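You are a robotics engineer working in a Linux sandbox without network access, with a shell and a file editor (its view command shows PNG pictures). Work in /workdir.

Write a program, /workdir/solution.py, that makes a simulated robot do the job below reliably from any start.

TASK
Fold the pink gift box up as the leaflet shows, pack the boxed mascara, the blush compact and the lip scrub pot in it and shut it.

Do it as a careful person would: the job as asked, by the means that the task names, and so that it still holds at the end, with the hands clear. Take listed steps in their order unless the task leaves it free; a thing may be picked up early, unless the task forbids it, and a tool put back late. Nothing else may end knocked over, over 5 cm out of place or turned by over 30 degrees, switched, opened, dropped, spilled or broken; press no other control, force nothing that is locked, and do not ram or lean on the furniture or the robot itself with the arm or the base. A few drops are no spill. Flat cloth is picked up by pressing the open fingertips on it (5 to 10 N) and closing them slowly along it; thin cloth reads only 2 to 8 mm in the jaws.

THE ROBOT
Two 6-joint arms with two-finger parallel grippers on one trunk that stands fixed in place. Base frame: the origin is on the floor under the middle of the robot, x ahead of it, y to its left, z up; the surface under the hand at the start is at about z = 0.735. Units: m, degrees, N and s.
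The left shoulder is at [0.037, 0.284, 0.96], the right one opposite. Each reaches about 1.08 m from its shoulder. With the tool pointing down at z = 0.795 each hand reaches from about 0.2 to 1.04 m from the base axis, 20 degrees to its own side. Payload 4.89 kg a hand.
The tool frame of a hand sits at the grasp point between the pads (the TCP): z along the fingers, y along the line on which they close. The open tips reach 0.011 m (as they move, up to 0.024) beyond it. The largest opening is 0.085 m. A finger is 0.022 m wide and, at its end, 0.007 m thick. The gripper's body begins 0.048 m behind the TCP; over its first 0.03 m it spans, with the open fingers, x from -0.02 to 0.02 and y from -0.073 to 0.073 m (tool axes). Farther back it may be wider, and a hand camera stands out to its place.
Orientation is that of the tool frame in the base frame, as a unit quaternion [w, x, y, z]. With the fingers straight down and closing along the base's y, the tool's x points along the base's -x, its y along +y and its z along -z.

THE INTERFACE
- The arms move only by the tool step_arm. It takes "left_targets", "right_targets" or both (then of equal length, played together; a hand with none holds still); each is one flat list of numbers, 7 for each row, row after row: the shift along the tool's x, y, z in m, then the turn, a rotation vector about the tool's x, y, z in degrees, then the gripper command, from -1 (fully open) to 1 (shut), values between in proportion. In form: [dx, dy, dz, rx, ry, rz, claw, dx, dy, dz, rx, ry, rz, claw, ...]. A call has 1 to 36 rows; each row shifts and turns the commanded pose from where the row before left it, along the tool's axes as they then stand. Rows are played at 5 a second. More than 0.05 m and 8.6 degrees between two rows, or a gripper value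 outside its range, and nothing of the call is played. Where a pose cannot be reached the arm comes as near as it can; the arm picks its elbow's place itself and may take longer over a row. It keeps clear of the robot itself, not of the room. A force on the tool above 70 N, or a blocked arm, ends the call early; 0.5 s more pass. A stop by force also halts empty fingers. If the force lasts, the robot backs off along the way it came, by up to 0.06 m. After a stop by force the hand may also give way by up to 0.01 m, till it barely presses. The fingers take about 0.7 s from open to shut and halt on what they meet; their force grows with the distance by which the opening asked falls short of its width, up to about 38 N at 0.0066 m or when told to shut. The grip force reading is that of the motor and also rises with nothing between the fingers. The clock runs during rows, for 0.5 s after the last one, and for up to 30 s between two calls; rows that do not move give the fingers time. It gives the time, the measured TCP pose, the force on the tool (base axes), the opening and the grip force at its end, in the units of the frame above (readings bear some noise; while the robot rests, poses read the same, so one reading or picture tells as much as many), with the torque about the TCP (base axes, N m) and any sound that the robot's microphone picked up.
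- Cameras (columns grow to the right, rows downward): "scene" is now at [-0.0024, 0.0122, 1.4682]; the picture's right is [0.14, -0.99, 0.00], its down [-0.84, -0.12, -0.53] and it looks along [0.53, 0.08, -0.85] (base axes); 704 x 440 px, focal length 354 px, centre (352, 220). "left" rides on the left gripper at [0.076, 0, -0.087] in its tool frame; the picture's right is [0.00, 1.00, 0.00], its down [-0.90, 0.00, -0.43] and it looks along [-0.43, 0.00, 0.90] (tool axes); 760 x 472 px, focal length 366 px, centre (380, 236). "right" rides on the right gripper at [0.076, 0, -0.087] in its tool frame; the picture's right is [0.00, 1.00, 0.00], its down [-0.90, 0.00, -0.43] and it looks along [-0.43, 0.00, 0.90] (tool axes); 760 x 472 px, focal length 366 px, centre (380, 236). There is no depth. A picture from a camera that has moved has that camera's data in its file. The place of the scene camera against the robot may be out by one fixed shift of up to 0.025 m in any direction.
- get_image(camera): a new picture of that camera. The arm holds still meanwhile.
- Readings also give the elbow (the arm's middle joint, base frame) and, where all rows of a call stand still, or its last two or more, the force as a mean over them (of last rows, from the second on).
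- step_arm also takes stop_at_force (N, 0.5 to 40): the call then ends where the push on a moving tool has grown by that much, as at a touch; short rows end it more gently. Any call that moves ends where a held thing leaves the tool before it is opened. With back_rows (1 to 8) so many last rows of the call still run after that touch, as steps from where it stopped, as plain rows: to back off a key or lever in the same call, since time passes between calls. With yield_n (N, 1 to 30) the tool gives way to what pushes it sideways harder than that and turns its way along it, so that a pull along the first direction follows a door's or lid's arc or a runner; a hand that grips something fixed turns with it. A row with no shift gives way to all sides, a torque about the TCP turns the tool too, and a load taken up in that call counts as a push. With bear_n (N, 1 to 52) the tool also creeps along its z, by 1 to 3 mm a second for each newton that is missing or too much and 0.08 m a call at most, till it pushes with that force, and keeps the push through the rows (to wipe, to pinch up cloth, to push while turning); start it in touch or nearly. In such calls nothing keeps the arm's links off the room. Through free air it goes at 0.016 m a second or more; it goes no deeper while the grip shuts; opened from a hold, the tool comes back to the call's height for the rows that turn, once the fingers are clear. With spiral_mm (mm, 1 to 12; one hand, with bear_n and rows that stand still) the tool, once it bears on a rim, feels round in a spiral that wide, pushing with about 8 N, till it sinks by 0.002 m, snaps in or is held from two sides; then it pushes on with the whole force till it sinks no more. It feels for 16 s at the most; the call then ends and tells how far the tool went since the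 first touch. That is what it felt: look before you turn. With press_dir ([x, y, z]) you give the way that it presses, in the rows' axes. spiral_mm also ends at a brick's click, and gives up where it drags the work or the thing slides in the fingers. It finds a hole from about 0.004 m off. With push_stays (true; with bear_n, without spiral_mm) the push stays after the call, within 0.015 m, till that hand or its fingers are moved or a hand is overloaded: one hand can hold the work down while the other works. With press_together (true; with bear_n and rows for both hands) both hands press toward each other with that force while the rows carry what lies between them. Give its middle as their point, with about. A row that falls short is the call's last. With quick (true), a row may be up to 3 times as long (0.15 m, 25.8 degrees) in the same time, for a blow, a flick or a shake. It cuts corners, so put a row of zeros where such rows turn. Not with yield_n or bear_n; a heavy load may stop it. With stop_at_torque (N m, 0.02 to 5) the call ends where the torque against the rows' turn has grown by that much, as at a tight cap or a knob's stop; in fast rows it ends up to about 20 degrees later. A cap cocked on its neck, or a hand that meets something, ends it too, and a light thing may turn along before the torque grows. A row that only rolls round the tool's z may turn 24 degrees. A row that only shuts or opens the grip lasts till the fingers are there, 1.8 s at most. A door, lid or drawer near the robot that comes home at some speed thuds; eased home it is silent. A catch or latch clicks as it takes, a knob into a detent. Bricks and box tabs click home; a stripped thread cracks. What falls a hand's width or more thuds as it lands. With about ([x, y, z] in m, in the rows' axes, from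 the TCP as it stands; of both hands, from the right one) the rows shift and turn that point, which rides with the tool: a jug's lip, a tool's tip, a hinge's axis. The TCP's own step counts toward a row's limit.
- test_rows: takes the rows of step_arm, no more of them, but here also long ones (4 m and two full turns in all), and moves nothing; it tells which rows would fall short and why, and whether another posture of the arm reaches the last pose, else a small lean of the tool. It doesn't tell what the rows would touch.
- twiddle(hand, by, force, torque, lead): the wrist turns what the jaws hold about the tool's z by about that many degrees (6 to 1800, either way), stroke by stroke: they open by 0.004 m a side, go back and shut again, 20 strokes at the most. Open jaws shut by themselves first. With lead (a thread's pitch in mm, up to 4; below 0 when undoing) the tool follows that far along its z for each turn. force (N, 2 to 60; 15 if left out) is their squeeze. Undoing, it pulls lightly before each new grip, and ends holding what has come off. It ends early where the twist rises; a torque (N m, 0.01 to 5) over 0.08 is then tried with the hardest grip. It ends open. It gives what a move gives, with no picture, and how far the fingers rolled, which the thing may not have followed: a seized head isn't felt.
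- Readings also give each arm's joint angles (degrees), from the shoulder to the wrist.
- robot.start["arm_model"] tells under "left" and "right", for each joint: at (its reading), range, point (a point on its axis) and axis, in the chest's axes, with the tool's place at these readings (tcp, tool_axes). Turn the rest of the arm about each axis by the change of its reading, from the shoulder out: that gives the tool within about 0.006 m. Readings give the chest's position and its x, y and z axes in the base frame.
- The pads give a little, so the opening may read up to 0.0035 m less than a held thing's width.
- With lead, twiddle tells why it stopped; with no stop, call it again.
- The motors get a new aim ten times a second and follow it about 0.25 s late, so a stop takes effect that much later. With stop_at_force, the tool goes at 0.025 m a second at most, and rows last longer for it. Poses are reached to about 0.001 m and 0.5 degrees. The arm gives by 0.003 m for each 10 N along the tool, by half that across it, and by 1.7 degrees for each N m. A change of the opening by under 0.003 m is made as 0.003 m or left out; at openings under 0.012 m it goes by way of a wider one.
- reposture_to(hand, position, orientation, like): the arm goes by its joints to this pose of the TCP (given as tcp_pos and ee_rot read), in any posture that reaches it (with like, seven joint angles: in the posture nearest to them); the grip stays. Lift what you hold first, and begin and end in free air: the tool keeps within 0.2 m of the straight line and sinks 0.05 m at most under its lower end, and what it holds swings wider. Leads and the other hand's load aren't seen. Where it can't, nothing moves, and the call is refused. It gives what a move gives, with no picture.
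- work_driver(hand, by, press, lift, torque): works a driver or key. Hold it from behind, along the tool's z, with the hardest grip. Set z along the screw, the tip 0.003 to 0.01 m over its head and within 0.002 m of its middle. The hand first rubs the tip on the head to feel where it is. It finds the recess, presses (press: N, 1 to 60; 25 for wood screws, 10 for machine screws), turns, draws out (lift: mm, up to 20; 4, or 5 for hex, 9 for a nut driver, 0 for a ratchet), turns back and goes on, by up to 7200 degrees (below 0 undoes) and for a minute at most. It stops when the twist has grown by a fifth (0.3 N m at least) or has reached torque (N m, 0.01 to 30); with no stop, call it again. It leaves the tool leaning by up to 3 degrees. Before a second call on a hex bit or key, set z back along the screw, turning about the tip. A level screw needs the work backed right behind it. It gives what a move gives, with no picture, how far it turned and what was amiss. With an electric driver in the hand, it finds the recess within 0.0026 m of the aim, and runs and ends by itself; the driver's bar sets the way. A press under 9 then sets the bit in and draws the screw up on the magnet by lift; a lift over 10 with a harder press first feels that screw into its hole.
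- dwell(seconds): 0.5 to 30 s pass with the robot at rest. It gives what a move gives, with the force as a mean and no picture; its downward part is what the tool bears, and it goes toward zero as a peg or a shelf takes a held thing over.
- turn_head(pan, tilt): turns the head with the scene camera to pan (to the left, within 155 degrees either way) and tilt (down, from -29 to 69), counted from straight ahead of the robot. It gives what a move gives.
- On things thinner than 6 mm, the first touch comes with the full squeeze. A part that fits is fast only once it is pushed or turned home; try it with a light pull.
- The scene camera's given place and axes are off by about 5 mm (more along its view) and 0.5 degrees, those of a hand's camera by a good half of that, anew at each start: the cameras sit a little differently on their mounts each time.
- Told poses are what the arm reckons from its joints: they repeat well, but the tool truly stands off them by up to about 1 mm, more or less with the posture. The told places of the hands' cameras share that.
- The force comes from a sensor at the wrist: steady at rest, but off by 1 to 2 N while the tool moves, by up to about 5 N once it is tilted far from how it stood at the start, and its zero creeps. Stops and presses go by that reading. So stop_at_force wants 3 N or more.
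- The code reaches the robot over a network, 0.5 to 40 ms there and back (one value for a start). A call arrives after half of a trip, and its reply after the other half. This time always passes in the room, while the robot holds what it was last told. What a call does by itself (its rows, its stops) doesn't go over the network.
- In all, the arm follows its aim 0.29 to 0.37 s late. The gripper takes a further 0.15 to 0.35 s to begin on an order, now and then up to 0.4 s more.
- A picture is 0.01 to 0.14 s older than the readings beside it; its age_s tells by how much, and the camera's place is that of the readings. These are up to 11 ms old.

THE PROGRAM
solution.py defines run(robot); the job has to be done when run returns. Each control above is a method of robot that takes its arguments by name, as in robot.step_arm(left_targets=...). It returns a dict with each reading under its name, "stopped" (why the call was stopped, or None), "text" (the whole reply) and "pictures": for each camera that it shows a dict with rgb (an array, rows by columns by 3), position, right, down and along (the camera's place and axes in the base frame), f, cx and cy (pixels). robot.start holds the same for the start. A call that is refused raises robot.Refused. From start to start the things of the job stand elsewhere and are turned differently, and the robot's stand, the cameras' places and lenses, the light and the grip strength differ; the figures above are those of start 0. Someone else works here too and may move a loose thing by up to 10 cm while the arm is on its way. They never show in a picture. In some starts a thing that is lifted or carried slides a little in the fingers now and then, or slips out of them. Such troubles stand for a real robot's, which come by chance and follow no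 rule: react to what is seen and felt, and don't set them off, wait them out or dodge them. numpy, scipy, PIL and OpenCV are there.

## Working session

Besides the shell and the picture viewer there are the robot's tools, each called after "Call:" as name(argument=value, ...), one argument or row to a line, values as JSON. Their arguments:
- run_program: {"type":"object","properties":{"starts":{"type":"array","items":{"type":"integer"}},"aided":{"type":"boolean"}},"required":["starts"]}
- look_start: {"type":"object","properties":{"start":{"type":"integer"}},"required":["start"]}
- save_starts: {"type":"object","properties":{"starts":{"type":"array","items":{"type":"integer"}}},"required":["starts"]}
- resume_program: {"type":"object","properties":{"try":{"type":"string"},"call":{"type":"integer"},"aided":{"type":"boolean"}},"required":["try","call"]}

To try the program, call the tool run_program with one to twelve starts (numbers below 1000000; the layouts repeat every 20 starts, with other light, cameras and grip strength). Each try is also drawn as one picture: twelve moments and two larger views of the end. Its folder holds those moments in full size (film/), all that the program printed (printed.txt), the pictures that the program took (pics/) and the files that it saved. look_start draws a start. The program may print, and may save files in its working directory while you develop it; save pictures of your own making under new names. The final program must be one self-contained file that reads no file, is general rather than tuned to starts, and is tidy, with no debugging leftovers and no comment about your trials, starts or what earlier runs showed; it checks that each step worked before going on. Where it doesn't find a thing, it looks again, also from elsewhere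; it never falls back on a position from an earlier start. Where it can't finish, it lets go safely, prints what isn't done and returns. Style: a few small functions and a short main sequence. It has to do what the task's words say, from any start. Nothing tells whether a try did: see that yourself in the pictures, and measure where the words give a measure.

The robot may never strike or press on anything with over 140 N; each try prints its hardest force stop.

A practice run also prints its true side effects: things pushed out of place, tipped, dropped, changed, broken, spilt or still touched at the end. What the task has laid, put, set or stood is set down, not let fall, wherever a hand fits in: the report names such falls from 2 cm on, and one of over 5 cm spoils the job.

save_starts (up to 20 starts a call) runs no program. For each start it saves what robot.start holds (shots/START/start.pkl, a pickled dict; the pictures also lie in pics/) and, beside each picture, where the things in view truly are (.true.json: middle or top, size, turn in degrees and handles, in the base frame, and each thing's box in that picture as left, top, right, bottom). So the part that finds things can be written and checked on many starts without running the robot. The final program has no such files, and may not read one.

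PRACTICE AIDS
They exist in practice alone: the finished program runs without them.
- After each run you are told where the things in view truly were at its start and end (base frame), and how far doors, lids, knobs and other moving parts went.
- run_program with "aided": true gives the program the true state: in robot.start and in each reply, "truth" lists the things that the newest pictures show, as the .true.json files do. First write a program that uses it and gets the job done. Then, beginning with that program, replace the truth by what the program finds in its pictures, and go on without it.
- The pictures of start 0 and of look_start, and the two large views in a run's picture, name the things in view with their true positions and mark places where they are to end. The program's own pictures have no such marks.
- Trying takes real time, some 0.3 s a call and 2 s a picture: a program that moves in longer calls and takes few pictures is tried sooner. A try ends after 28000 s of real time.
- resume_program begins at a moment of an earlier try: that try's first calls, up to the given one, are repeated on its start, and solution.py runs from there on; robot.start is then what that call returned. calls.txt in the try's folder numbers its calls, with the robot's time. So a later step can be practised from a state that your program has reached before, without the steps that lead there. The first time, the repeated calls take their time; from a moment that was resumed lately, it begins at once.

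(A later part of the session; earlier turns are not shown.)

Call:
run_program(
  starts=[128,139,122,129,141,144,146,151,152,153,154,155],
  aided=true,
)

```text
start 128: the program ran to its end; ended at 1019 s after 558 calls; force stops 0; side effects: none; picture: runs/074_start128/film.png
truly, at the start (base frame, m): pink gift box middle [0.478, 0.229, 0.736], turned -29.0 degrees; boxed mascara middle [0.546, -0.075, 0.749], turned 17.0 degrees; pink gift box inside top [0.478, 0.23, 0.738], turned -29.0 degrees; blush compact middle [0.549, -0.152, 0.748], turned 0.0 degrees; lip scrub pot middle [0.59, -0.219, 0.749], turned 21.0 degrees; gift box leaflet middle [0.8, 0.155, 0.868], turned -90.0 degrees; pink gift box right lid wing middle [0.65, 0.34, 0.736], turned to 0.0 degrees (shut 90.0, open 0.0); pink gift box right back ear middle [0.616, 0.256, 0.736], turned to 0.0 degrees (shut 90.0, open 0.0); spares tray middle [0.561, -0.151, 0.743], turned 12.0 degrees; pink gift box lid middle [0.563, 0.384, 0.736], turned to -0.0 degrees (shut 90.0, open 0.0); pink gift box right side middle [0.573, 0.177, 0.736], turned to -0.0 degrees (shut 90.0, open 0.0); pink gift box lid flap middle [0.602, 0.456, 0.736], turned to 0.0 degrees (shut 90.0, open 0.0); pink gift box back wall middle [0.521, 0.309, 0.736], turned to -0.0 degrees (shut 90.0, open 0.0); pink gift box left lid wing middle [0.478, 0.434, 0.736], turned to 0.0 degrees (shut 90.0, open 0.0); pink gift box right front ear middle [0.528, 0.096, 0.736], turned to -0.0 degrees (shut 90.0, open 0.0); pink gift box left back ear middle [0.426, 0.36, 0.736], turned to 0.0 degrees (shut 90.0, open 0.0)
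truly, at the end (base frame, m): pink gift box middle [0.482, 0.225, 0.736], turned -2.0 degrees; boxed mascara middle [0.481, 0.262, 0.748], turned -1.0 degrees; pink gift box inside top [0.482, 0.227, 0.738], turned -2.0 degrees; pink gift box lid middle [0.482, 0.232, 0.785], turned to 92.9 degrees (shut 90.0, open 0.0); pink gift box back wall middle [0.485, 0.293, 0.761], turned to 87.5 degrees (shut 90.0, open 0.0); pink gift box wall top middle [0.48, 0.161, 0.785], turned to 90.8 degrees (shut 90.0, open 0.0); pink gift box right back ear middle [0.541, 0.286, 0.761], turned to 89.4 degrees (shut 90.0, open 0.0); pink gift box right lid wing middle [0.56, 0.226, 0.767], turned to 97.0 degrees (shut 90.0, open 0.0); pink gift box right side middle [0.566, 0.222, 0.761], turned to 90.1 degrees (shut 90.0, open 0.0); pink gift box left back ear middle [0.428, 0.29, 0.761], turned to 89.4 degrees (shut 90.0, open 0.0); pink gift box lid flap middle [0.48, 0.17, 0.765], turned to 86.8 degrees (shut 90.0, open 0.0); pink gift box left lid wing middle [0.406, 0.232, 0.767], turned to 99.2 degrees (shut 90.0, open 0.0); pink gift box inner wall middle [0.48, 0.165, 0.761], turned to 88.4 degrees (shut 90.0, open 0.0); pink gift box front wall middle [0.48, 0.158, 0.761], turned to 89.4 degrees (shut 90.0, open 0.0); pink gift box right front ear middle [0.535, 0.16, 0.761], turned to 89.6 degrees (shut 90.0, open 0.0); pink gift box left side middle [0.398, 0.228, 0.761], turned to 90.0 degrees (shut 90.0, open 0.0)
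truly, parts that move: pink gift box right lid wing turns from 90 (shut) to 0 (open) degrees: 0 at the start, 0 to 163.4 on the way, 97 at the end; pink gift box right back ear turns from 90 (shut) to 0 (open) degrees: 0 at the start, -76.5 to 155 on the way, 89.4 at the end; pink gift box lid turns from 90 (shut) to 0 (open) degrees: -0 at the start, -0.9 to 92.9 on the way, 92.9 at the end; pink gift box right side turns from 90 (shut) to 0 (open) degrees: -0 at the start, -0 to 160.2 on the way, 90.1 at the end; pink gift box lid flap turns from 90 (shut) to 0 (open) degrees: 0 at the start, -1.4 to 133.2 on the way, 86.8 at the end; pink gift box back wall turns from 90 (shut) to 0 (open) degrees: -0 at the start, -0 to 90.5 on the way, 87.5 at the end; pink gift box left lid wing turns from 90 (shut) to 0 (open) degrees: 0 at the start, 0 to 166.7 on the way, 99.2 at the end; pink gift box right front ear turns from 90 (shut) to 0 (open) degrees: -0 at the start, -76.6 to 153.8 on the way, 89.6 at the end

start 139: the program ran to its end; ended at 1047 s after 573 calls; force stops 0; side effects: none; picture: runs/074_start139/film.png
truly, at the start (base frame, m): pink gift box middle [0.432, 0.113, 0.736], turned 10.0 degrees; boxed mascara middle [0.445, -0.16, 0.749], turned 102.0 degrees; pink gift box inside top [0.431, 0.114, 0.738], turned 10.0 degrees; blush compact middle [0.522, -0.163, 0.748], turned 85.0 degrees; lip scrub pot middle [0.593, -0.129, 0.749], turned 106.0 degrees; gift box leaflet middle [0.724, 0.186, 0.868], turned -92.0 degrees; spares tray middle [0.523, -0.151, 0.743], turned 97.0 degrees; pink gift box right back ear middle [0.522, 0.221, 0.736], turned to 0.0 degrees (shut 90.0, open 0.0); pink gift box right lid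 wing middle [0.496, 0.308, 0.736], turned to 0.0 degrees (shut 90.0, open 0.0); pink gift box right side middle [0.539, 0.132, 0.736], turned to -0.0 degrees (shut 90.0, open 0.0); pink gift box inner wall middle [0.458, -0.032, 0.736], turned to 0.0 degrees (shut 90.0, open 0.0); pink gift box right front ear middle [0.555, 0.041, 0.736], turned to -0.0 degrees (shut 90.0, open 0.0); pink gift box back wall middle [0.415, 0.202, 0.736], turned to -0.0 degrees (shut 90.0, open 0.0); pink gift box wall top middle [0.453, -0.005, 0.736], turned to -0.0 degrees (shut 90.0, open 0.0); pink gift box lid middle [0.4, 0.287, 0.736], turned to -0.0 degrees (shut 90.0, open 0.0); pink gift box front wall middle [0.448, 0.023, 0.736], turned to -0.0 degrees (shut 90.0, open 0.0)
truly, at the end (base frame, m): pink gift box middle [0.428, 0.164, 0.736], turned 1.0 degrees; pink gift box inside top [0.428, 0.166, 0.738], turned 1.0 degrees; lip scrub pot middle [0.461, 0.15, 0.749], turned 92.0 degrees; pink gift box lid middle [0.427, 0.171, 0.785], turned to 92.9 degrees (shut 90.0, open 0.0); pink gift box back wall middle [0.426, 0.232, 0.761], turned to 87.5 degrees (shut 90.0, open 0.0); pink gift box wall top middle [0.429, 0.101, 0.786], turned to 90.1 degrees (shut 90.0, open 0.0); pink gift box right back ear middle [0.483, 0.229, 0.761], turned to 89.4 degrees (shut 90.0, open 0.0); pink gift box right lid wing middle [0.504, 0.17, 0.767], turned to 100.1 degrees (shut 90.0, open 0.0); pink gift box left back ear middle [0.37, 0.227, 0.761], turned to 89.6 degrees (shut 90.0, open 0.0); pink gift box right side middle [0.512, 0.166, 0.761], turned to 90.0 degrees (shut 90.0, open 0.0); pink gift box left lid wing middle [0.35, 0.167, 0.767], turned to 97.5 degrees (shut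 90.0, open 0.0); pink gift box lid flap middle [0.429, 0.109, 0.765], turned to 86.8 degrees (shut 90.0, open 0.0); pink gift box inner wall middle [0.429, 0.104, 0.761], turned to 89.0 degrees (shut 90.0, open 0.0); pink gift box front wall middle [0.429, 0.097, 0.761], turned to 89.4 degrees (shut 90.0, open 0.0); pink gift box left side middle [0.344, 0.163, 0.761], turned to 89.9 degrees (shut 90.0, open 0.0); pink gift box right front ear middle [0.483, 0.102, 0.761], turned to 89.6 degrees (shut 90.0, open 0.0)
truly, parts that move: pink gift box right back ear turns from 90 (shut) to 0 (open) degrees: 0 at the start, -76.9 to 153.7 on the way, 89.4 at the end; pink gift box right lid wing turns from 90 (shut) to 0 (open) degrees: 0 at the start, 0 to 168.3 on the way, 100.1 at the end; pink gift box right side turns from 90 (shut) to 0 (open) degrees: -0 at the start, -0 to 160.4 on the way, 90 at the end; pink gift box inner wall turns from 90 (shut) to 0 (open) degrees: 0 at the start, 0 to 111 on the way, 89 at the end; pink gift box right front ear turns from 90 (shut) to 0 (open) degrees: -0 at the start, -77 to 151.1 on the way, 89.6 at the end; pink gift box back wall turns from 90 (shut) to 0 (open) degrees: -0 at the start, -0 to 90.5 on the way, 87.5 at the end; pink gift box wall top turns from 90 (shut) to 0 (open) degrees: -0 at the start, -0 to 97.3 on the way, 90.1 at the end; pink gift box lid turns from 90 (shut) to 0 (open) degrees: -0 at the start, -1.3 to 94.2 on the way, 92.9 at the end
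packing the lip scrub pot: the lip scrub pot is not between the fingers

start 122: the program ran to its end; ended at 1037 s after 593 calls; force stops 0; side effects: none; picture: runs/074_start122/film.png
truly, at the start (base frame, m): pink gift box middle [0.513, 0.132, 0.736], turned -1.0 degrees; boxed mascara middle [0.381, -0.121, 0.749], turned 78.0 degrees; pink gift box inside top [0.513, 0.133, 0.738], turned -1.0 degrees; blush compact middle [0.451, -0.154, 0.748], turned 61.0 degrees; lip scrub pot middle [0.529, -0.151, 0.749], turned 82.0 degrees; pink gift box right back ear middle [0.623, 0.22, 0.736], turned to 0.0 degrees (shut 90.0, open 0.0); pink gift box back wall middle [0.515, 0.223, 0.736], turned to -0.0 degrees (shut 90.0, open 0.0); pink gift box right lid wing middle [0.614, 0.31, 0.736], turned to 0.0 degrees (shut 90.0, open 0.0); pink gift box lid middle [0.517, 0.309, 0.736], turned to -0.0 degrees (shut 90.0, open 0.0); pink gift box right side middle [0.622, 0.13, 0.736], turned to -0.0 degrees (shut 90.0, open 0.0); gift box leaflet middle [0.825, 0.152, 0.868], turned -75.0 degrees; pink gift box lid flap middle [0.518, 0.39, 0.736], turned to 0.0 degrees (shut 90.0, open 0.0); pink gift box left back ear middle [0.406, 0.225, 0.736], turned to 0.0 degrees (shut 90.0, open 0.0); pink gift box left lid wing middle [0.419, 0.314, 0.736], turned to 0.0 degrees (shut 90.0, open 0.0); pink gift box right front ear middle [0.62, 0.037, 0.736], turned to -0.0 degrees (shut 90.0, open 0.0); pink gift box left side middle [0.404, 0.134, 0.736], turned to -0.0 degrees (shut 90.0, open 0.0)
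truly, at the end (base frame, m): pink gift box middle [0.506, 0.183, 0.736], turned -1.0 degrees; pink gift box inside top [0.506, 0.185, 0.738], turned -1.0 degrees; pink gift box lid middle [0.506, 0.19, 0.785], turned to 92.9 degrees (shut 90.0, open 0.0); pink gift box back wall middle [0.507, 0.251, 0.761], turned to 87.5 degrees (shut 90.0, open 0.0); pink gift box wall top middle [0.505, 0.12, 0.786], turned to 89.8 degrees (shut 90.0, open 0.0); pink gift box right back ear middle [0.563, 0.246, 0.76], turned to 89.5 degrees (shut 90.0, open 0.0); pink gift box right lid wing middle [0.583, 0.187, 0.767], turned to 98.9 degrees (shut 90.0, open 0.0); pink gift box left back ear middle [0.45, 0.247, 0.761], turned to 89.5 degrees (shut 90.0, open 0.0); pink gift box right side middle [0.589, 0.182, 0.761], turned to 91.5 degrees (shut 90.0, open 0.0); pink gift box left lid wing middle [0.429, 0.188, 0.767], turned to 97.3 degrees (shut 90.0, open 0.0); pink gift box lid flap middle [0.505, 0.128, 0.765], turned to 86.7 degrees (shut 90.0, open 0.0); pink gift box inner wall middle [0.505, 0.124, 0.761], turned to 89.4 degrees (shut 90.0, open 0.0); pink gift box left side middle [0.422, 0.184, 0.761], turned to 90.0 degrees (shut 90.0, open 0.0); pink gift box front wall middle [0.505, 0.116, 0.761], turned to 89.4 degrees (shut 90.0, open 0.0); pink gift box right front ear middle [0.559, 0.119, 0.76], turned to 89.6 degrees (shut 90.0, open 0.0); pink gift box left front ear middle [0.45, 0.12, 0.761], turned to 89.6 degrees (shut 90.0, open 0.0)
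truly, parts that move: pink gift box right back ear turns from 90 (shut) to 0 (open) degrees: 0 at the start, -77.2 to 152.3 on the way, 89.5 at the end; pink gift box back wall turns from 90 (shut) to 0 (open) degrees: -0 at the start, -0 to 90.5 on the way, 87.5 at the end; pink gift box right lid wing turns from 90 (shut) to 0 (open) degrees: 0 at the start, 0 to 166.4 on the way, 98.9 at the end; pink gift box lid turns from 90 (shut) to 0 (open) degrees: -0 at the start, -0.9 to 93.2 on the way, 92.9 at the end; pink gift box right side turns from 90 (shut) to 0 (open) degrees: -0 at the start, -0 to 160.4 on the way, 91.5 at the end; pink gift box lid flap turns from 90 (shut) to 0 (open) degrees: 0 at the start, -2 to 132.7 on the way, 86.7 at the end; pink gift box left back ear turns from 90 (shut) to 0 (open) degrees: 0 at the start, -75.3 to 156 on the way, 89.5 at the end; pink gift box left lid wing turns from 90 (shut) to 0 (open) degrees: 0 at the start, 0 to 163.7 on the way, 97.3 at the end
packing the boxed mascara: the fingers met something over the boxed mascara

start 129: the program ran to its end; ended at 1446 s after 836 calls; force stops 0; side effects: none; picture: runs/074_start129/film.png
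truly, at the start (base frame, m): pink gift box middle [0.463, 0.259, 0.736], turned 151.0 degrees; boxed mascara middle [0.401, -0.282, 0.749], turned 169.0 degrees; pink gift box inside top [0.462, 0.258, 0.738], turned 151.0 degrees; blush compact middle [0.433, -0.212, 0.748], turned 152.0 degrees; lip scrub pot middle [0.428, -0.134, 0.749], turned 173.0 degrees; pink gift box left front ear middle [0.603, 0.286, 0.736], turned to -0.0 degrees (shut 90.0, open 0.0); gift box leaflet middle [0.726, 0.099, 0.868], turned -91.0 degrees; pink gift box left side middle [0.557, 0.206, 0.736], turned to -0.0 degrees (shut 90.0, open 0.0); pink gift box front wall middle [0.507, 0.339, 0.736], turned to -0.0 degrees (shut 90.0, open 0.0); pink gift box wall top middle [0.521, 0.363, 0.736], turned to -0.0 degrees (shut 90.0, open 0.0); pink gift box inner wall middle [0.535, 0.387, 0.736], turned to -0.0 degrees (shut 90.0, open 0.0); pink gift box left back ear middle [0.512, 0.127, 0.736], turned to 0.0 degrees (shut 90.0, open 0.0); spares tray middle [0.422, -0.207, 0.743], turned 164.0 degrees; pink gift box back wall middle [0.418, 0.18, 0.736], turned to -0.0 degrees (shut 90.0, open 0.0); pink gift box right front ear middle [0.414, 0.393, 0.736], turned to -0.0 degrees (shut 90.0, open 0.0); pink gift box right side middle [0.368, 0.313, 0.736], turned to -0.0 degrees (shut 90.0, open 0.0)
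truly, at the end (base frame, m): pink gift box middle [0.463, 0.223, 0.736], turned 0.0 degrees; pink gift box inside top [0.463, 0.224, 0.738], turned 0.0 degrees; pink gift box lid middle [0.463, 0.23, 0.785], turned to 92.7 degrees (shut 90.0, open 0.0); pink gift box back wall middle [0.464, 0.29, 0.761], turned to 87.5 degrees (shut 90.0, open 0.0); pink gift box wall top middle [0.463, 0.159, 0.785], turned to 93.8 degrees (shut 90.0, open 0.0); pink gift box right lid wing middle [0.541, 0.226, 0.767], turned to 97.5 degrees (shut 90.0, open 0.0); pink gift box right back ear middle [0.52, 0.286, 0.76], turned to 89.5 degrees (shut 90.0, open 0.0); pink gift box left back ear middle [0.407, 0.286, 0.761], turned to 89.6 degrees (shut 90.0, open 0.0); pink gift box right side middle [0.547, 0.222, 0.761], turned to 91.5 degrees (shut 90.0, open 0.0); pink gift box left lid wing middle [0.386, 0.227, 0.767], turned to 95.6 degrees (shut 90.0, open 0.0); pink gift box lid flap middle [0.463, 0.167, 0.765], turned to 86.9 degrees (shut 90.0, open 0.0); pink gift box inner wall middle [0.463, 0.163, 0.761], turned to 85.4 degrees (shut 90.0, open 0.0); pink gift box front wall middle [0.463, 0.156, 0.761], turned to 89.4 degrees (shut 90.0, open 0.0); pink gift box left side middle [0.379, 0.223, 0.761], turned to 89.9 degrees (shut 90.0, open 0.0); pink gift box right front ear middle [0.517, 0.159, 0.76], turned to 89.6 degrees (shut 90.0, open 0.0); pink gift box left front ear middle [0.408, 0.159, 0.761], turned to 89.6 degrees (shut 90.0, open 0.0)
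truly, parts that move: pink gift box left front ear turns from 90 (shut) to 0 (open) degrees: -0 at the start, -76.4 to 154.1 on the way, 89.6 at the end; pink gift box left side turns from 90 (shut) to 0 (open) degrees: -0 at the start, -0 to 160.2 on the way, 89.9 at the end; pink gift box front wall turns from 90 (shut) to 0 (open) degrees: -0 at the start, -0 to 90.6 on the way, 89.4 at the end; pink gift box wall top turns from 90 (shut) to 0 (open) degrees: -0 at the start, -0 to 97.1 on the way, 93.8 at the end; pink gift box inner wall turns from 90 (shut) to 0 (open) degrees: -0 at the start, -0 to 110.5 on the way, 85.4 at the end; pink gift box left back ear turns from 90 (shut) to 0 (open) degrees: 0 at the start, -76.4 to 157.1 on the way, 89.6 at the end; pink gift box back wall turns from 90 (shut) to 0 (open) degrees: -0 at the start, -0 to 90.5 on the way, 87.5 at the end; pink gift box right front ear turns from 90 (shut) to 0 (open) degrees: -0 at the start, -77.4 to 149.9 on the way, 89.6 at the end
packing the boxed mascara: the fingers met something over the boxed mascara

start 141: the program ran to its end; ended at 1031 s after 557 calls; force stops 0; side effects: none; picture: runs/074_start141/film.png
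truly, at the start (base frame, m): pink gift box middle [0.518, 0.07, 0.736], turned 4.0 degrees; boxed mascara middle [0.63, -0.332, 0.749], turned -130.0 degrees; pink gift box inside top [0.518, 0.072, 0.738], turned 4.0 degrees; blush compact middle [0.585, -0.27, 0.748], turned -147.0 degrees; lip scrub pot middle [0.514, -0.235, 0.749], turned -126.0 degrees; pink gift box right side middle [0.626, 0.078, 0.736], turned to -0.0 degrees (shut 90.0, open 0.0); pink gift box back wall middle [0.511, 0.161, 0.736], turned to -0.0 degrees (shut 90.0, open 0.0); pink gift box right back ear middle [0.619, 0.168, 0.736], turned to 0.0 degrees (shut 90.0, open 0.0); pink gift box front wall middle [0.525, -0.021, 0.736], turned to -0.0 degrees (shut 90.0, open 0.0); gift box leaflet middle [0.777, 0.146, 0.868], turned -86.0 degrees; pink gift box right front ear middle [0.633, -0.014, 0.736], turned to -0.0 degrees (shut 90.0, open 0.0); pink gift box wall top middle [0.527, -0.049, 0.736], turned to -0.0 degrees (shut 90.0, open 0.0); pink gift box left side middle [0.409, 0.062, 0.736], turned to -0.0 degrees (shut 90.0, open 0.0); pink gift box left back ear middle [0.403, 0.152, 0.736], turned to 0.0 degrees (shut 90.0, open 0.0); pink gift box lid middle [0.505, 0.247, 0.736], turned to -0.0 degrees (shut 90.0, open 0.0); pink gift box inner wall middle [0.529, -0.076, 0.736], turned to -0.0 degrees (shut 90.0, open 0.0)
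truly, at the end (base frame, m): pink gift box middle [0.497, 0.082, 0.736], turned 0.0 degrees; pink gift box inside top [0.497, 0.084, 0.738], turned 0.0 degrees; pink gift box lid middle [0.497, 0.09, 0.785], turned to 92.6 degrees (shut 90.0, open 0.0); pink gift box back wall middle [0.497, 0.15, 0.761], turned to 87.5 degrees (shut 90.0, open 0.0); pink gift box wall top middle [0.497, 0.019, 0.785], turned to 93.9 degrees (shut 90.0, open 0.0); pink gift box right back ear middle [0.553, 0.146, 0.761], turned to 89.4 degrees (shut 90.0, open 0.0); pink gift box right lid wing middle [0.573, 0.087, 0.767], turned to 100.5 degrees (shut 90.0, open 0.0); pink gift box left back ear middle [0.44, 0.146, 0.761], turned to 89.5 degrees (shut 90.0, open 0.0); pink gift box right side middle [0.581, 0.083, 0.761], turned to 90.0 degrees (shut 90.0, open 0.0); pink gift box left lid wing middle [0.42, 0.086, 0.767], turned to 98.8 degrees (shut 90.0, open 0.0); pink gift box lid flap middle [0.497, 0.027, 0.765], turned to 87.1 degrees (shut 90.0, open 0.0); pink gift box inner wall middle [0.497, 0.023, 0.761], turned to 85.2 degrees (shut 90.0, open 0.0); pink gift box left side middle [0.413, 0.082, 0.761], turned to 90.0 degrees (shut 90.0, open 0.0); pink gift box front wall middle [0.497, 0.016, 0.761], turned to 89.4 degrees (shut 90.0, open 0.0); pink gift box right front ear middle [0.552, 0.019, 0.761], turned to 89.6 degrees (shut 90.0, open 0.0); pink gift box left front ear middle [0.442, 0.019, 0.761], turned to 89.6 degrees (shut 90.0, open 0.0)
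truly, parts that move: pink gift box right side turns from 90 (shut) to 0 (open) degrees: -0 at the start, -0 to 160.5 on the way, 90 at the end; pink gift box back wall turns from 90 (shut) to 0 (open) degrees: -0 at the start, -0 to 90.5 on the way, 87.5 at the end; pink gift box right back ear turns from 90 (shut) to 0 (open) degrees: 0 at the start, -77.4 to 150.9 on the way, 89.4 at the end; pink gift box front wall turns from 90 (shut) to 0 (open) degrees: -0 at the start, -0 to 90.6 on the way, 89.4 at the end; pink gift box right front ear turns from 90 (shut) to 0 (open) degrees: -0 at the start, -77.5 to 151.6 on the way, 89.6 at the end; pink gift box wall top turns from 90 (shut) to 0 (open) degrees: -0 at the start, -0 to 97.7 on the way, 93.9 at the end; pink gift box left side turns from 90 (shut) to 0 (open) degrees: -0 at the start, -0 to 160.3 on the way, 90 at the end; pink gift box left back ear turns from 90 (shut) to 0 (open) degrees: 0 at the start, -76.6 to 155.1 on the way, 89.5 at the end
packing the lip scrub pot: the fingers met something over the lip scrub pot

start 144: the program ran to its end; ended at 1061 s after 609 calls; force stops 0; side effects: none; picture: runs/074_start144/film.png
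truly, at the start (base frame, m): pink gift box middle [0.496, 0.27, 0.736], turned 0.0 degrees; boxed mascara middle [0.467, -0.092, 0.749], turned -24.0 degrees; pink gift box inside top [0.496, 0.272, 0.738], turned 0.0 degrees; blush compact middle [0.42, -0.153, 0.748], turned -41.0 degrees; lip scrub pot middle [0.407, -0.231, 0.749], turned -20.0 degrees; pink gift box right lid wing middle [0.594, 0.45, 0.736], turned to 0.0 degrees (shut 90.0, open 0.0); pink gift box right back ear middle [0.604, 0.361, 0.736], turned to 0.0 degrees (shut 90.0, open 0.0); pink gift box lid middle [0.496, 0.447, 0.736], turned to -0.0 degrees (shut 90.0, open 0.0); pink gift box back wall middle [0.496, 0.361, 0.736], turned to -0.0 degrees (shut 90.0, open 0.0); pink gift box right side middle [0.604, 0.27, 0.736], turned to -0.0 degrees (shut 90.0, open 0.0); pink gift box lid flap middle [0.496, 0.529, 0.736], turned to 0.0 degrees (shut 90.0, open 0.0); pink gift box left lid wing middle [0.398, 0.45, 0.736], turned to 0.0 degrees (shut 90.0, open 0.0); pink gift box left back ear middle [0.387, 0.361, 0.736], turned to 0.0 degrees (shut 90.0, open 0.0); pink gift box right front ear middle [0.604, 0.178, 0.736], turned to -0.0 degrees (shut 90.0, open 0.0); pink gift box left side middle [0.387, 0.27, 0.736], turned to -0.0 degrees (shut 90.0, open 0.0); pink gift box front wall middle [0.496, 0.179, 0.736], turned to -0.0 degrees (shut 90.0, open 0.0)
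truly, at the end (base frame, m): pink gift box middle [0.485, 0.203, 0.736], turned 0.0 degrees; pink gift box inside top [0.485, 0.205, 0.738], turned 0.0 degrees; pink gift box lid middle [0.485, 0.21, 0.785], turned to 93.4 degrees (shut 90.0, open 0.0); pink gift box back wall middle [0.485, 0.271, 0.761], turned to 87.5 degrees (shut 90.0, open 0.0); pink gift box wall top middle [0.485, 0.14, 0.785], turned to 93.9 degrees (shut 90.0, open 0.0); pink gift box right back ear middle [0.54, 0.267, 0.76], turned to 89.5 degrees (shut 90.0, open 0.0); pink gift box right lid wing middle [0.56, 0.208, 0.767], turned to 102.4 degrees (shut 90.0, open 0.0); pink gift box left back ear middle [0.428, 0.267, 0.761], turned to 89.5 degrees (shut 90.0, open 0.0); pink gift box right side middle [0.568, 0.204, 0.761], turned to 91.5 degrees (shut 90.0, open 0.0); pink gift box left lid wing middle [0.408, 0.207, 0.766], turned to 99.2 degrees (shut 90.0, open 0.0); pink gift box lid flap middle [0.485, 0.148, 0.763], turned to 86.3 degrees (shut 90.0, open 0.0); pink gift box inner wall middle [0.485, 0.144, 0.761], turned to 85.2 degrees (shut 90.0, open 0.0); pink gift box left side middle [0.401, 0.203, 0.761], turned to 90.1 degrees (shut 90.0, open 0.0); pink gift box front wall middle [0.485, 0.136, 0.761], turned to 89.4 degrees (shut 90.0, open 0.0); pink gift box right front ear middle [0.539, 0.14, 0.76], turned to 89.6 degrees (shut 90.0, open 0.0); pink gift box left front ear middle [0.43, 0.14, 0.761], turned to 89.6 degrees (shut 90.0, open 0.0)
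truly, parts that move: pink gift box right lid wing turns from 90 (shut) to 0 (open) degrees: 0 at the start, 0 to 172 on the way, 102.4 at the end; pink gift box right back ear turns from 90 (shut) to 0 (open) degrees: 0 at the start, -76.3 to 152.3 on the way, 89.5 at the end; pink gift box lid turns from 90 (shut) to 0 (open) degrees: -0 at the start, -0.9 to 93.4 on the way, 93.4 at the end; pink gift box back wall turns from 90 (shut) to 0 (open) degrees: -0 at the start, -0 to 90.5 on the way, 87.5 at the end; pink gift box right side turns from 90 (shut) to 0 (open) degrees: -0 at the start, -0 to 160.2 on the way, 91.5 at the end; pink gift box lid flap turns from 90 (shut) to 0 (open) degrees: 0 at the start, -2.9 to 133.1 on the way, 86.3 at the end; pink gift box left lid wing turns from 90 (shut) to 0 (open) degrees: 0 at the start, 0 to 167 on the way, 99.2 at the end; pink gift box left back ear turns from 90 (shut) to 0 (open) degrees: 0 at the start, -76.3 to 153.7 on the way, 89.5 at the end

start 146: the program ran to its end; ended at 975 s after 523 calls; force stops 0; side effects: none; picture: runs/074_start146/film.png
truly, at the start (base frame, m): pink gift box middle [0.394, 0.101, 0.736], turned -9.0 degrees; boxed mascara middle [0.302, -0.2, 0.749], turned 16.0 degrees; pink gift box inside top [0.394, 0.103, 0.738], turned -9.0 degrees; blush compact middle [0.305, -0.277, 0.748], turned -1.0 degrees; lip scrub pot middle [0.345, -0.345, 0.749], turned 20.0 degrees; gift box leaflet middle [0.706, 0.096, 0.868], turned -93.0 degrees; pink gift box right front ear middle [0.487, -0.007, 0.736], turned to -0.0 degrees (shut 90.0, open 0.0); pink gift box right side middle [0.501, 0.084, 0.736], turned to -0.0 degrees (shut 90.0,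 open 0.0); pink gift box front wall middle [0.38, 0.011, 0.736], turned to -0.0 degrees (shut 90.0, open 0.0); pink gift box right back ear middle [0.515, 0.174, 0.736], turned to 0.0 degrees (shut 90.0, open 0.0); pink gift box wall top middle [0.375, -0.017, 0.736], turned to -0.0 degrees (shut 90.0, open 0.0); pink gift box inner wall middle [0.371, -0.044, 0.736], turned to 0.0 degrees (shut 90.0, open 0.0); spares tray middle [0.317, -0.277, 0.743], turned 11.0 degrees; pink gift box back wall middle [0.408, 0.191, 0.736], turned to -0.0 degrees (shut 90.0, open 0.0); pink gift box right lid wing middle [0.518, 0.264, 0.736], turned to 0.0 degrees (shut 90.0, open 0.0); pink gift box left front ear middle [0.272, 0.026, 0.736], turned to -0.0 degrees (shut 90.0, open 0.0)
truly, at the end (base frame, m): pink gift box middle [0.403, 0.107, 0.736], turned 0.0 degrees; pink gift box inside top [0.403, 0.109, 0.738], turned 0.0 degrees; pink gift box lid middle [0.403, 0.114, 0.785], turned to 92.8 degrees (shut 90.0, open 0.0); pink gift box wall top middle [0.403, 0.044, 0.785], turned to 93.9 degrees (shut 90.0, open 0.0); pink gift box back wall middle [0.403, 0.175, 0.761], turned to 87.5 degrees (shut 90.0, open 0.0); pink gift box right lid wing middle [0.48, 0.112, 0.767], turned to 99.4 degrees (shut 90.0, open 0.0); pink gift box right back ear middle [0.459, 0.171, 0.761], turned to 89.4 degrees (shut 90.0, open 0.0); pink gift box right side middle [0.487, 0.107, 0.761], turned to 90.3 degrees (shut 90.0, open 0.0); pink gift box left back ear middle [0.347, 0.17, 0.761], turned to 89.4 degrees (shut 90.0, open 0.0); pink gift box lid flap middle [0.403, 0.052, 0.765], turned to 86.9 degrees (shut 90.0, open 0.0); pink gift box left lid wing middle [0.326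, 0.111, 0.767], turned to 98.7 degrees (shut 90.0, open 0.0); pink gift box inner wall middle [0.403, 0.047, 0.761], turned to 85.3 degrees (shut 90.0, open 0.0); pink gift box front wall middle [0.403, 0.04, 0.761], turned to 89.4 degrees (shut 90.0, open 0.0); pink gift box right front ear middle [0.458, 0.044, 0.761], turned to 89.6 degrees (shut 90.0, open 0.0); pink gift box left side middle [0.319, 0.107, 0.761], turned to 90.0 degrees (shut 90.0, open 0.0); pink gift box left front ear middle [0.349, 0.044, 0.761], turned to 89.6 degrees (shut 90.0, open 0.0)
truly, parts that move: pink gift box right front ear turns from 90 (shut) to 0 (open) degrees: -0 at the start, -76.7 to 154.1 on the way, 89.6 at the end; pink gift box right side turns from 90 (shut) to 0 (open) degrees: -0 at the start, -0 to 160.3 on the way, 90.3 at the end; pink gift box front wall turns from 90 (shut) to 0 (open) degrees: -0 at the start, -0 to 90.6 on the way, 89.4 at the end; pink gift box right back ear turns from 90 (shut) to 0 (open) degrees: 0 at the start, -76.6 to 153.8 on the way, 89.4 at the end; pink gift box wall top turns from 90 (shut) to 0 (open) degrees: -0 at the start, -0 to 98.1 on the way, 93.9 at the end; pink gift box inner wall turns from 90 (shut) to 0 (open) degrees: 0 at the start, 0 to 101.8 on the way, 85.3 at the end; pink gift box back wall turns from 90 (shut) to 0 (open) degrees: -0 at the start, -0 to 90.5 on the way, 87.5 at the end; pink gift box right lid wing turns from 90 (shut) to 0 (open) degrees: 0 at the start, 0 to 167.1 on the way, 99.4 at the end

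start 151: the program ran to its end; ended at 994 s after 536 calls; force stops 0; side effects: none; picture: runs/074_start151/film.png
truly, at the start (base frame, m): pink gift box middle [0.42, 0.099, 0.736], turned -2.0 degrees; boxed mascara middle [0.481, -0.282, 0.749], turned -125.0 degrees; pink gift box inside top [0.42, 0.101, 0.738], turned -2.0 degrees; blush compact middle [0.43, -0.224, 0.748], turned -142.0 degrees; lip scrub pot middle [0.357, -0.196, 0.749], turned -121.0 degrees; gift box leaflet middle [0.751, 0.043, 0.868], turned -81.0 degrees; pink gift box right back ear middle [0.531, 0.186, 0.736], turned to 0.0 degrees (shut 90.0, open 0.0); spares tray middle [0.421, -0.232, 0.743], turned -130.0 degrees; pink gift box right side middle [0.529, 0.096, 0.736], turned to -0.0 degrees (shut 90.0, open 0.0); pink gift box right lid wing middle [0.524, 0.276, 0.736], turned to 0.0 degrees (shut 90.0, open 0.0); pink gift box right front ear middle [0.526, 0.003, 0.736], turned to -0.0 degrees (shut 90.0, open 0.0); pink gift box back wall middle [0.423, 0.19, 0.736], turned to -0.0 degrees (shut 90.0, open 0.0); pink gift box lid middle [0.426, 0.276, 0.736], turned to -0.0 degrees (shut 90.0, open 0.0); pink gift box front wall middle [0.417, 0.008, 0.736], turned to -0.0 degrees (shut 90.0, open 0.0); pink gift box lid flap middle [0.428, 0.358, 0.736], turned to 0.0 degrees (shut 90.0, open 0.0); pink gift box wall top middle [0.417, -0.02, 0.736], turned to -0.0 degrees (shut 90.0, open 0.0)
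truly, at the end (base frame, m): pink gift box middle [0.432, 0.125, 0.736], turned -3.0 degrees; pink gift box inside top [0.432, 0.127, 0.738], turned -3.0 degrees; pink gift box lid middle [0.433, 0.132, 0.785], turned to 92.7 degrees (shut 90.0, open 0.0); pink gift box back wall middle [0.436, 0.192, 0.761], turned to 87.5 degrees (shut 90.0, open 0.0); pink gift box wall top middle [0.429, 0.061, 0.785], turned to 93.9 degrees (shut 90.0, open 0.0); pink gift box right lid wing middle [0.509, 0.125, 0.767], turned to 99.2 degrees (shut 90.0, open 0.0); pink gift box right back ear middle [0.492, 0.186, 0.761], turned to 89.4 degrees (shut 90.0, open 0.0); pink gift box right side middle [0.516, 0.121, 0.761], turned to 90.1 degrees (shut 90.0, open 0.0); pink gift box left back ear middle [0.379, 0.191, 0.761], turned to 89.4 degrees (shut 90.0, open 0.0); pink gift box lid flap middle [0.43, 0.07, 0.765], turned to 87.0 degrees (shut 90.0, open 0.0); pink gift box left lid wing middle [0.356, 0.133, 0.767], turned to 100.2 degrees (shut 90.0, open 0.0); pink gift box inner wall middle [0.43, 0.065, 0.761], turned to 85.2 degrees (shut 90.0, open 0.0); pink gift box front wall middle [0.429, 0.058, 0.761], turned to 89.4 degrees (shut 90.0, open 0.0); pink gift box right front ear middle [0.484, 0.059, 0.761], turned to 89.6 degrees (shut 90.0, open 0.0); pink gift box left side middle [0.348, 0.129, 0.761], turned to 90.0 degrees (shut 90.0, open 0.0); pink gift box left front ear middle [0.375, 0.064, 0.761], turned to 89.6 degrees (shut 90.0, open 0.0)
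truly, parts that move: pink gift box right back ear turns from 90 (shut) to 0 (open) degrees: 0 at the start, -77.2 to 154.1 on the way, 89.4 at the end; pink gift box right side turns from 90 (shut) to 0 (open) degrees: -0 at the start, -0 to 160.4 on the way, 90.1 at the end; pink gift box right lid wing turns from 90 (shut) to 0 (open) degrees: 0 at the start, 0 to 166.9 on the way, 99.2 at the end; pink gift box right front ear turns from 90 (shut) to 0 (open) degrees: -0 at the start, -77.3 to 153 on the way, 89.6 at the end; pink gift box back wall turns from 90 (shut) to 0 (open) degrees: -0 at the start, -0 to 90.5 on the way, 87.5 at the end; pink gift box lid turns from 90 (shut) to 0 (open) degrees: -0 at the start, -1.4 to 92.7 on the way, 92.7 at the end; pink gift box front wall turns from 90 (shut) to 0 (open) degrees: -0 at the start, -0 to 90.6 on the way, 89.4 at the end; pink gift box lid flap turns from 90 (shut) to 0 (open) degrees: 0 at the start, -1.8 to 133.1 on the way, 87 at the end

start 152: the program ran to its end; ended at 1049 s after 583 calls; force stops 0; side effects: none; picture: runs/074_start152/film.png
truly, at the start (base frame, m): pink gift box middle [0.443, 0.195, 0.736], turned 20.0 degrees; boxed mascara middle [0.308, -0.165, 0.749], turned 67.0 degrees; pink gift box inside top [0.442, 0.196, 0.738], turned 20.0 degrees; blush compact middle [0.37, -0.211, 0.748], turned 50.0 degrees; lip scrub pot middle [0.447, -0.222, 0.749], turned 71.0 degrees; pink gift box right back ear middle [0.514, 0.317, 0.736], turned to 0.0 degrees (shut 90.0, open 0.0); pink gift box right side middle [0.545, 0.232, 0.736], turned to -0.0 degrees (shut 90.0, open 0.0); gift box leaflet middle [0.722, 0.11, 0.868], turned -82.0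 degrees; pink gift box back wall middle [0.412, 0.28, 0.736], turned to -0.0 degrees (shut 90.0, open 0.0); pink gift box right lid wing middle [0.473, 0.397, 0.736], turned to 0.0 degrees (shut 90.0, open 0.0); pink gift box right front ear middle [0.576, 0.145, 0.736], turned to -0.0 degrees (shut 90.0, open 0.0); pink gift box lid middle [0.382, 0.361, 0.736], turned to -0.0 degrees (shut 90.0, open 0.0); spares tray middle [0.377, -0.201, 0.743], turned 62.0 degrees; pink gift box front wall middle [0.474, 0.109, 0.736], turned to -0.0 degrees (shut 90.0, open 0.0); pink gift box wall top middle [0.484, 0.083, 0.736], turned to -0.0 degrees (shut 90.0, open 0.0); pink gift box inner wall middle [0.493, 0.057, 0.736], turned to -0.0 degrees (shut 90.0, open 0.0)
truly, at the end (base frame, m): pink gift box middle [0.431, 0.202, 0.736], turned 1.0 degrees; pink gift box inside top [0.431, 0.204, 0.738], turned 1.0 degrees; pink gift box lid middle [0.431, 0.21, 0.785], turned to 92.9 degrees (shut 90.0, open 0.0); pink gift box back wall middle [0.431, 0.27, 0.761], turned to 87.5 degrees (shut 90.0, open 0.0); pink gift box wall top middle [0.432, 0.139, 0.785], turned to 93.1 degrees (shut 90.0, open 0.0); pink gift box right back ear middle [0.487, 0.266, 0.761], turned to 89.6 degrees (shut 90.0, open 0.0); pink gift box right lid wing middle [0.508, 0.207, 0.767], turned to 97.2 degrees (shut 90.0, open 0.0); pink gift box right side middle [0.515, 0.203, 0.761], turned to 90.2 degrees (shut 90.0, open 0.0); pink gift box left back ear middle [0.374, 0.265, 0.761], turned to 89.4 degrees (shut 90.0, open 0.0); pink gift box lid flap middle [0.432, 0.147, 0.765], turned to 86.8 degrees (shut 90.0, open 0.0); pink gift box left lid wing middle [0.355, 0.206, 0.767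], turned to 100.2 degrees (shut 90.0, open 0.0); pink gift box inner wall middle [0.432, 0.143, 0.761], turned to 86.0 degrees (shut 90.0, open 0.0); pink gift box front wall middle [0.432, 0.136, 0.761], turned to 89.4 degrees (shut 90.0, open 0.0); pink gift box right front ear middle [0.487, 0.14, 0.761], turned to 89.6 degrees (shut 90.0, open 0.0); pink gift box left side middle [0.347, 0.202, 0.761], turned to 90.1 degrees (shut 90.0, open 0.0); pink gift box left front ear middle [0.377, 0.139, 0.761], turned to 89.6 degrees (shut 90.0, open 0.0)
truly, parts that move: pink gift box right back ear turns from 90 (shut) to 0 (open) degrees: 0 at the start, -76.2 to 155.6 on the way, 89.6 at the end; pink gift box right side turns from 90 (shut) to 0 (open) degrees: -0 at the start, -0 to 160.1 on the way, 90.2 at the end; pink gift box back wall turns from 90 (shut) to 0 (open) degrees: -0 at the start, -0 to 90.5 on the way, 87.5 at the end; pink gift box right lid wing turns from 90 (shut) to 0 (open) degrees: 0 at the start, 0 to 163.6 on the way, 97.2 at the end; pink gift box right front ear turns from 90 (shut) to 0 (open) degrees: -0 at the start, -76.2 to 153.4 on the way, 89.6 at the end; pink gift box lid turns from 90 (shut) to 0 (open) degrees: -0 at the start, -0.9 to 92.9 on the way, 92.9 at the end; pink gift box front wall turns from 90 (shut) to 0 (open) degrees: -0 at the start, -0 to 90.6 on the way, 89.4 at the end; pink gift box wall top turns from 90 (shut) to 0 (open) degrees: -0 at the start, -0 to 98.3 on the way, 93.1 at the end

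start 153: the program ran to its end; ended at 1036 s after 576 calls; force stops 0; side effects: none; picture: runs/074_start153/film.png
truly, at the start (base frame, m): pink gift box middle [0.483, 0.083, 0.736], turned -1.0 degrees; boxed mascara middle [0.41, -0.311, 0.749], turned -160.0 degrees; pink gift box inside top [0.483, 0.085, 0.738], turned -1.0 degrees; blush compact middle [0.402, -0.235, 0.748], turned -177.0 degrees; lip scrub pot middle [0.358, -0.17, 0.749], turned -156.0 degrees; pink gift box right back ear middle [0.593, 0.172, 0.736], turned to 0.0 degrees (shut 90.0, open 0.0); pink gift box right side middle [0.591, 0.081, 0.736], turned to -0.0 degrees (shut 90.0, open 0.0); pink gift box back wall middle [0.485, 0.175, 0.736], turned to -0.0 degrees (shut 90.0, open 0.0); gift box leaflet middle [0.755, 0.06, 0.868], turned -85.0 degrees; pink gift box right lid wing middle [0.585, 0.261, 0.736], turned to 0.0 degrees (shut 90.0, open 0.0); pink gift box lid middle [0.487, 0.261, 0.736], turned to -0.0 degrees (shut 90.0, open 0.0); pink gift box right front ear middle [0.589, -0.011, 0.736], turned to -0.0 degrees (shut 90.0, open 0.0); pink gift box front wall middle [0.481, -0.008, 0.736], turned to -0.0 degrees (shut 90.0, open 0.0); pink gift box left back ear middle [0.376, 0.177, 0.736], turned to 0.0 degrees (shut 90.0, open 0.0); pink gift box left side middle [0.374, 0.086, 0.736], turned to -0.0 degrees (shut 90.0, open 0.0); pink gift box wall top middle [0.48, -0.036, 0.736], turned to -0.0 degrees (shut 90.0, open 0.0)
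truly, at the end (base frame, m): pink gift box middle [0.49, 0.104, 0.736], turned 0.0 degrees; pink gift box inside top [0.49, 0.106, 0.738], turned 0.0 degrees; pink gift box lid middle [0.49, 0.111, 0.785], turned to 92.7 degrees (shut 90.0, open 0.0); pink gift box back wall middle [0.491, 0.172, 0.761], turned to 87.5 degrees (shut 90.0, open 0.0); pink gift box wall top middle [0.49, 0.041, 0.785], turned to 92.1 degrees (shut 90.0, open 0.0); pink gift box right back ear middle [0.547, 0.168, 0.761], turned to 89.4 degrees (shut 90.0, open 0.0); pink gift box right lid wing middle [0.566, 0.108, 0.767], turned to 101.7 degrees (shut 90.0, open 0.0); pink gift box left back ear middle [0.434, 0.168, 0.761], turned to 89.8 degrees (shut 90.0, open 0.0); pink gift box right side middle [0.574, 0.104, 0.761], turned to 90.0 degrees (shut 90.0, open 0.0); pink gift box left lid wing middle [0.413, 0.109, 0.767], turned to 96.9 degrees (shut 90.0, open 0.0); pink gift box lid flap middle [0.49, 0.049, 0.765], turned to 87.0 degrees (shut 90.0, open 0.0); pink gift box inner wall middle [0.49, 0.045, 0.761], turned to 87.1 degrees (shut 90.0, open 0.0); pink gift box left side middle [0.406, 0.105, 0.761], turned to 90.1 degrees (shut 90.0, open 0.0); pink gift box front wall middle [0.49, 0.037, 0.761], turned to 89.4 degrees (shut 90.0, open 0.0); pink gift box right front ear middle [0.545, 0.041, 0.761], turned to 89.6 degrees (shut 90.0, open 0.0); pink gift box left front ear middle [0.435, 0.041, 0.761], turned to 89.6 degrees (shut 90.0, open 0.0)
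truly, parts that move: pink gift box right back ear turns from 90 (shut) to 0 (open) degrees: 0 at the start, -77.4 to 150.6 on the way, 89.4 at the end; pink gift box right side turns from 90 (shut) to 0 (open) degrees: -0 at the start, -0 to 160.5 on the way, 90 at the end; pink gift box back wall turns from 90 (shut) to 0 (open) degrees: -0 at the start, -0 to 90.5 on the way, 87.5 at the end; pink gift box right lid wing turns from 90 (shut) to 0 (open) degrees: 0 at the start, 0 to 171.3 on the way, 101.7 at the end; pink gift box lid turns from 90 (shut) to 0 (open) degrees: -0 at the start, -1.5 to 92.7 on the way, 92.7 at the end; pink gift box right front ear turns from 90 (shut) to 0 (open) degrees: -0 at the start, -77.4 to 151.1 on the way, 89.6 at the end; pink gift box front wall turns from 90 (shut) to 0 (open) degrees: -0 at the start, -0 to 90.6 on the way, 89.4 at the end; pink gift box left back ear turns from 90 (shut) to 0 (open) degrees: 0 at the start, -76.1 to 155.6 on the way, 89.8 at the end

start 154: the program ran to its end; ended at 1228 s after 698 calls; force stops 0; side effects: none; picture: runs/074_start154/film.png
truly, at the start (base frame, m): pink gift box middle [0.458, 0.189, 0.736], turned -13.0 degrees; boxed mascara middle [0.463, -0.273, 0.749], turned -160.0 degrees; pink gift box inside top [0.459, 0.191, 0.738], turned -13.0 degrees; blush compact middle [0.455, -0.196, 0.748], turned -177.0 degrees; lip scrub pot middle [0.411, -0.131, 0.749], turned -156.0 degrees; gift box leaflet middle [0.781, 0.144, 0.868], turned -78.0 degrees; pink gift box right back ear middle [0.584, 0.253, 0.736], turned to 0.0 degrees (shut 90.0, open 0.0); pink gift box right lid wing middle [0.594, 0.343, 0.736], turned to 0.0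 degrees (shut 90.0, open 0.0); pink gift box right side middle [0.564, 0.165, 0.736], turned to -0.0 degrees (shut 90.0, open 0.0); spares tray middle [0.443, -0.197, 0.743], turned -165.0 degrees; pink gift box lid middle [0.498, 0.362, 0.736], turned to -0.0 degrees (shut 90.0, open 0.0); pink gift box back wall middle [0.479, 0.278, 0.736], turned to -0.0 degrees (shut 90.0, open 0.0); pink gift box right front ear middle [0.543, 0.075, 0.736], turned to -0.0 degrees (shut 90.0, open 0.0); pink gift box lid flap middle [0.517, 0.441, 0.736], turned to 0.0 degrees (shut 90.0, open 0.0); pink gift box inner wall middle [0.425, 0.047, 0.736], turned to 0.0 degrees (shut 90.0, open 0.0); pink gift box front wall middle [0.438, 0.1, 0.736], turned to -0.0 degrees (shut 90.0, open 0.0)
truly, at the end (base frame, m): pink gift box middle [0.467, 0.198, 0.736], turned 0.0 degrees; pink gift box inside top [0.467, 0.199, 0.738], turned 0.0 degrees; pink gift box lid middle [0.467, 0.205, 0.785], turned to 92.7 degrees (shut 90.0, open 0.0); pink gift box back wall middle [0.466, 0.265, 0.761], turned to 87.5 degrees (shut 90.0, open 0.0); pink gift box wall top middle [0.468, 0.134, 0.785], turned to 92.4 degrees (shut 90.0, open 0.0); pink gift box right back ear middle [0.523, 0.262, 0.761], turned to 89.4 degrees (shut 90.0, open 0.0); pink gift box right lid wing middle [0.544, 0.202, 0.767], turned to 98.8 degrees (shut 90.0, open 0.0); pink gift box right side middle [0.551, 0.198, 0.761], turned to 90.2 degrees (shut 90.0, open 0.0); pink gift box left back ear middle [0.41, 0.261, 0.761], turned to 89.4 degrees (shut 90.0, open 0.0); pink gift box left lid wing middle [0.391, 0.201, 0.767], turned to 100.0 degrees (shut 90.0, open 0.0); pink gift box lid flap middle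 [0.467, 0.142, 0.765], turned to 86.9 degrees (shut 90.0, open 0.0); pink gift box inner wall middle [0.467, 0.138, 0.761], turned to 86.8 degrees (shut 90.0, open 0.0); pink gift box front wall middle [0.468, 0.131, 0.761], turned to 89.4 degrees (shut 90.0, open 0.0); pink gift box right front ear middle [0.522, 0.135, 0.761], turned to 89.6 degrees (shut 90.0, open 0.0); pink gift box left side middle [0.383, 0.197, 0.761], turned to 90.0 degrees (shut 90.0, open 0.0); pink gift box left front ear middle [0.413, 0.134, 0.761], turned to 89.6 degrees (shut 90.0, open 0.0)
truly, parts that move: pink gift box right back ear turns from 90 (shut) to 0 (open) degrees: 0 at the start, -77.1 to 153.7 on the way, 89.4 at the end; pink gift box right lid wing turns from 90 (shut) to 0 (open) degrees: 0 at the start, 0 to 166.2 on the way, 98.8 at the end; pink gift box right side turns from 90 (shut) to 0 (open) degrees: -0 at the start, -0 to 160.4 on the way, 90.2 at the end; pink gift box lid turns from 90 (shut) to 0 (open) degrees: -0 at the start, -1.4 to 94.5 on the way, 92.7 at the end; pink gift box back wall turns from 90 (shut) to 0 (open) degrees: -0 at the start, -0 to 90.5 on the way, 87.5 at the end; pink gift box right front ear turns from 90 (shut) to 0 (open) degrees: -0 at the start, -77.1 to 155.4 on the way, 89.6 at the end; pink gift box lid flap turns from 90 (shut) to 0 (open) degrees: 0 at the start, -2.2 to 132.5 on the way, 86.9 at the end; pink gift box inner wall turns from 90 (shut) to 0 (open) degrees: 0 at the start, 0 to 109.1 on the way, 86.8 at the end

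start 155: the program ran to its end; ended at 1011 s after 549 calls; force stops 0; side effects: none; picture: runs/074_start155/film.png
truly, at the start (base frame, m): pink gift box middle [0.507, 0.179, 0.736], turned 33.0 degrees; boxed mascara middle [0.532, -0.254, 0.749], turned -175.0 degrees; pink gift box inside top [0.506, 0.18, 0.738], turned 33.0 degrees; blush compact middle [0.543, -0.178, 0.748], turned 168.0 degrees; lip scrub pot middle [0.517, -0.104, 0.749], turned -171.0 degrees; pink gift box right side middle [0.598, 0.238, 0.736], turned to -0.0 degrees (shut 90.0, open 0.0); pink gift box right back ear middle [0.548, 0.314, 0.736], turned to 0.0 degrees (shut 90.0, open 0.0); spares tray middle [0.531, -0.176, 0.743], turned -180.0 degrees; pink gift box right front ear middle [0.648, 0.161, 0.736], turned to -0.0 degrees (shut 90.0, open 0.0); pink gift box back wall middle [0.457, 0.255, 0.736], turned to -0.0 degrees (shut 90.0, open 0.0); pink gift box right lid wing middle [0.49, 0.383, 0.736], turned to 0.0 degrees (shut 90.0, open 0.0); pink gift box front wall middle [0.557, 0.102, 0.736], turned to -0.0 degrees (shut 90.0, open 0.0); gift box leaflet middle [0.816, 0.1, 0.868], turned -109.0 degrees; pink gift box wall top middle [0.572, 0.079, 0.736], turned to -0.0 degrees (shut 90.0, open 0.0); pink gift box lid middle [0.41, 0.327, 0.736], turned to -0.0 degrees (shut 90.0, open 0.0); pink gift box inner wall middle [0.587, 0.056, 0.736], turned to 0.0 degrees (shut 90.0, open 0.0)
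truly, at the end (base frame, m): pink gift box middle [0.515, 0.184, 0.736], turned 0.0 degrees; pink gift box inside top [0.515, 0.186, 0.738], turned 0.0 degrees; pink gift box lid middle [0.515, 0.191, 0.785], turned to 92.6 degrees (shut 90.0, open 0.0); pink gift box back wall middle [0.515, 0.252, 0.761], turned to 87.5 degrees (shut 90.0, open 0.0); pink gift box wall top middle [0.516, 0.121, 0.785], turned to 93.9 degrees (shut 90.0, open 0.0); pink gift box right back ear middle [0.572, 0.248, 0.761], turned to 89.4 degrees (shut 90.0, open 0.0); pink gift box right lid wing middle [0.592, 0.189, 0.767], turned to 99.1 degrees (shut 90.0, open 0.0); pink gift box left back ear middle [0.459, 0.248, 0.761], turned to 89.4 degrees (shut 90.0, open 0.0); pink gift box right side middle [0.599, 0.185, 0.761], turned to 90.0 degrees (shut 90.0, open 0.0); pink gift box left lid wing middle [0.439, 0.188, 0.767], turned to 99.9 degrees (shut 90.0, open 0.0); pink gift box lid flap middle [0.516, 0.129, 0.765], turned to 87.0 degrees (shut 90.0, open 0.0); pink gift box inner wall middle [0.516, 0.125, 0.761], turned to 85.3 degrees (shut 90.0, open 0.0); pink gift box left side middle [0.431, 0.184, 0.761], turned to 90.0 degrees (shut 90.0, open 0.0); pink gift box front wall middle [0.516, 0.117, 0.761], turned to 89.4 degrees (shut 90.0, open 0.0); pink gift box right front ear middle [0.57, 0.121, 0.761], turned to 89.6 degrees (shut 90.0, open 0.0); pink gift box left front ear middle [0.461, 0.121, 0.761], turned to 89.6 degrees (shut 90.0, open 0.0)
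truly, parts that move: pink gift box right side turns from 90 (shut) to 0 (open) degrees: -0 at the start, -0 to 160.5 on the way, 90 at the end; pink gift box right back ear turns from 90 (shut) to 0 (open) degrees: 0 at the start, -77.3 to 151.5 on the way, 89.4 at the end; pink gift box right front ear turns from 90 (shut) to 0 (open) degrees: -0 at the start, -77.4 to 152.8 on the way, 89.6 at the end; pink gift box back wall turns from 90 (shut) to 0 (open) degrees: -0 at the start, -0 to 90.5 on the way, 87.5 at the end; pink gift box right lid wing turns from 90 (shut) to 0 (open) degrees: 0 at the start, 0 to 166.6 on the way, 99.1 at the end; pink gift box front wall turns from 90 (shut) to 0 (open) degrees: -0 at the start, -0 to 90.6 on the way, 89.4 at the end; pink gift box wall top turns from 90 (shut) to 0 (open) degrees: -0 at the start, -0 to 97.5 on the way, 93.9 at the end; pink gift box lid turns from 90 (shut) to 0 (open) degrees: -0 at the start, -1.3 to 94.2 on the way, 92.6 at the end
```

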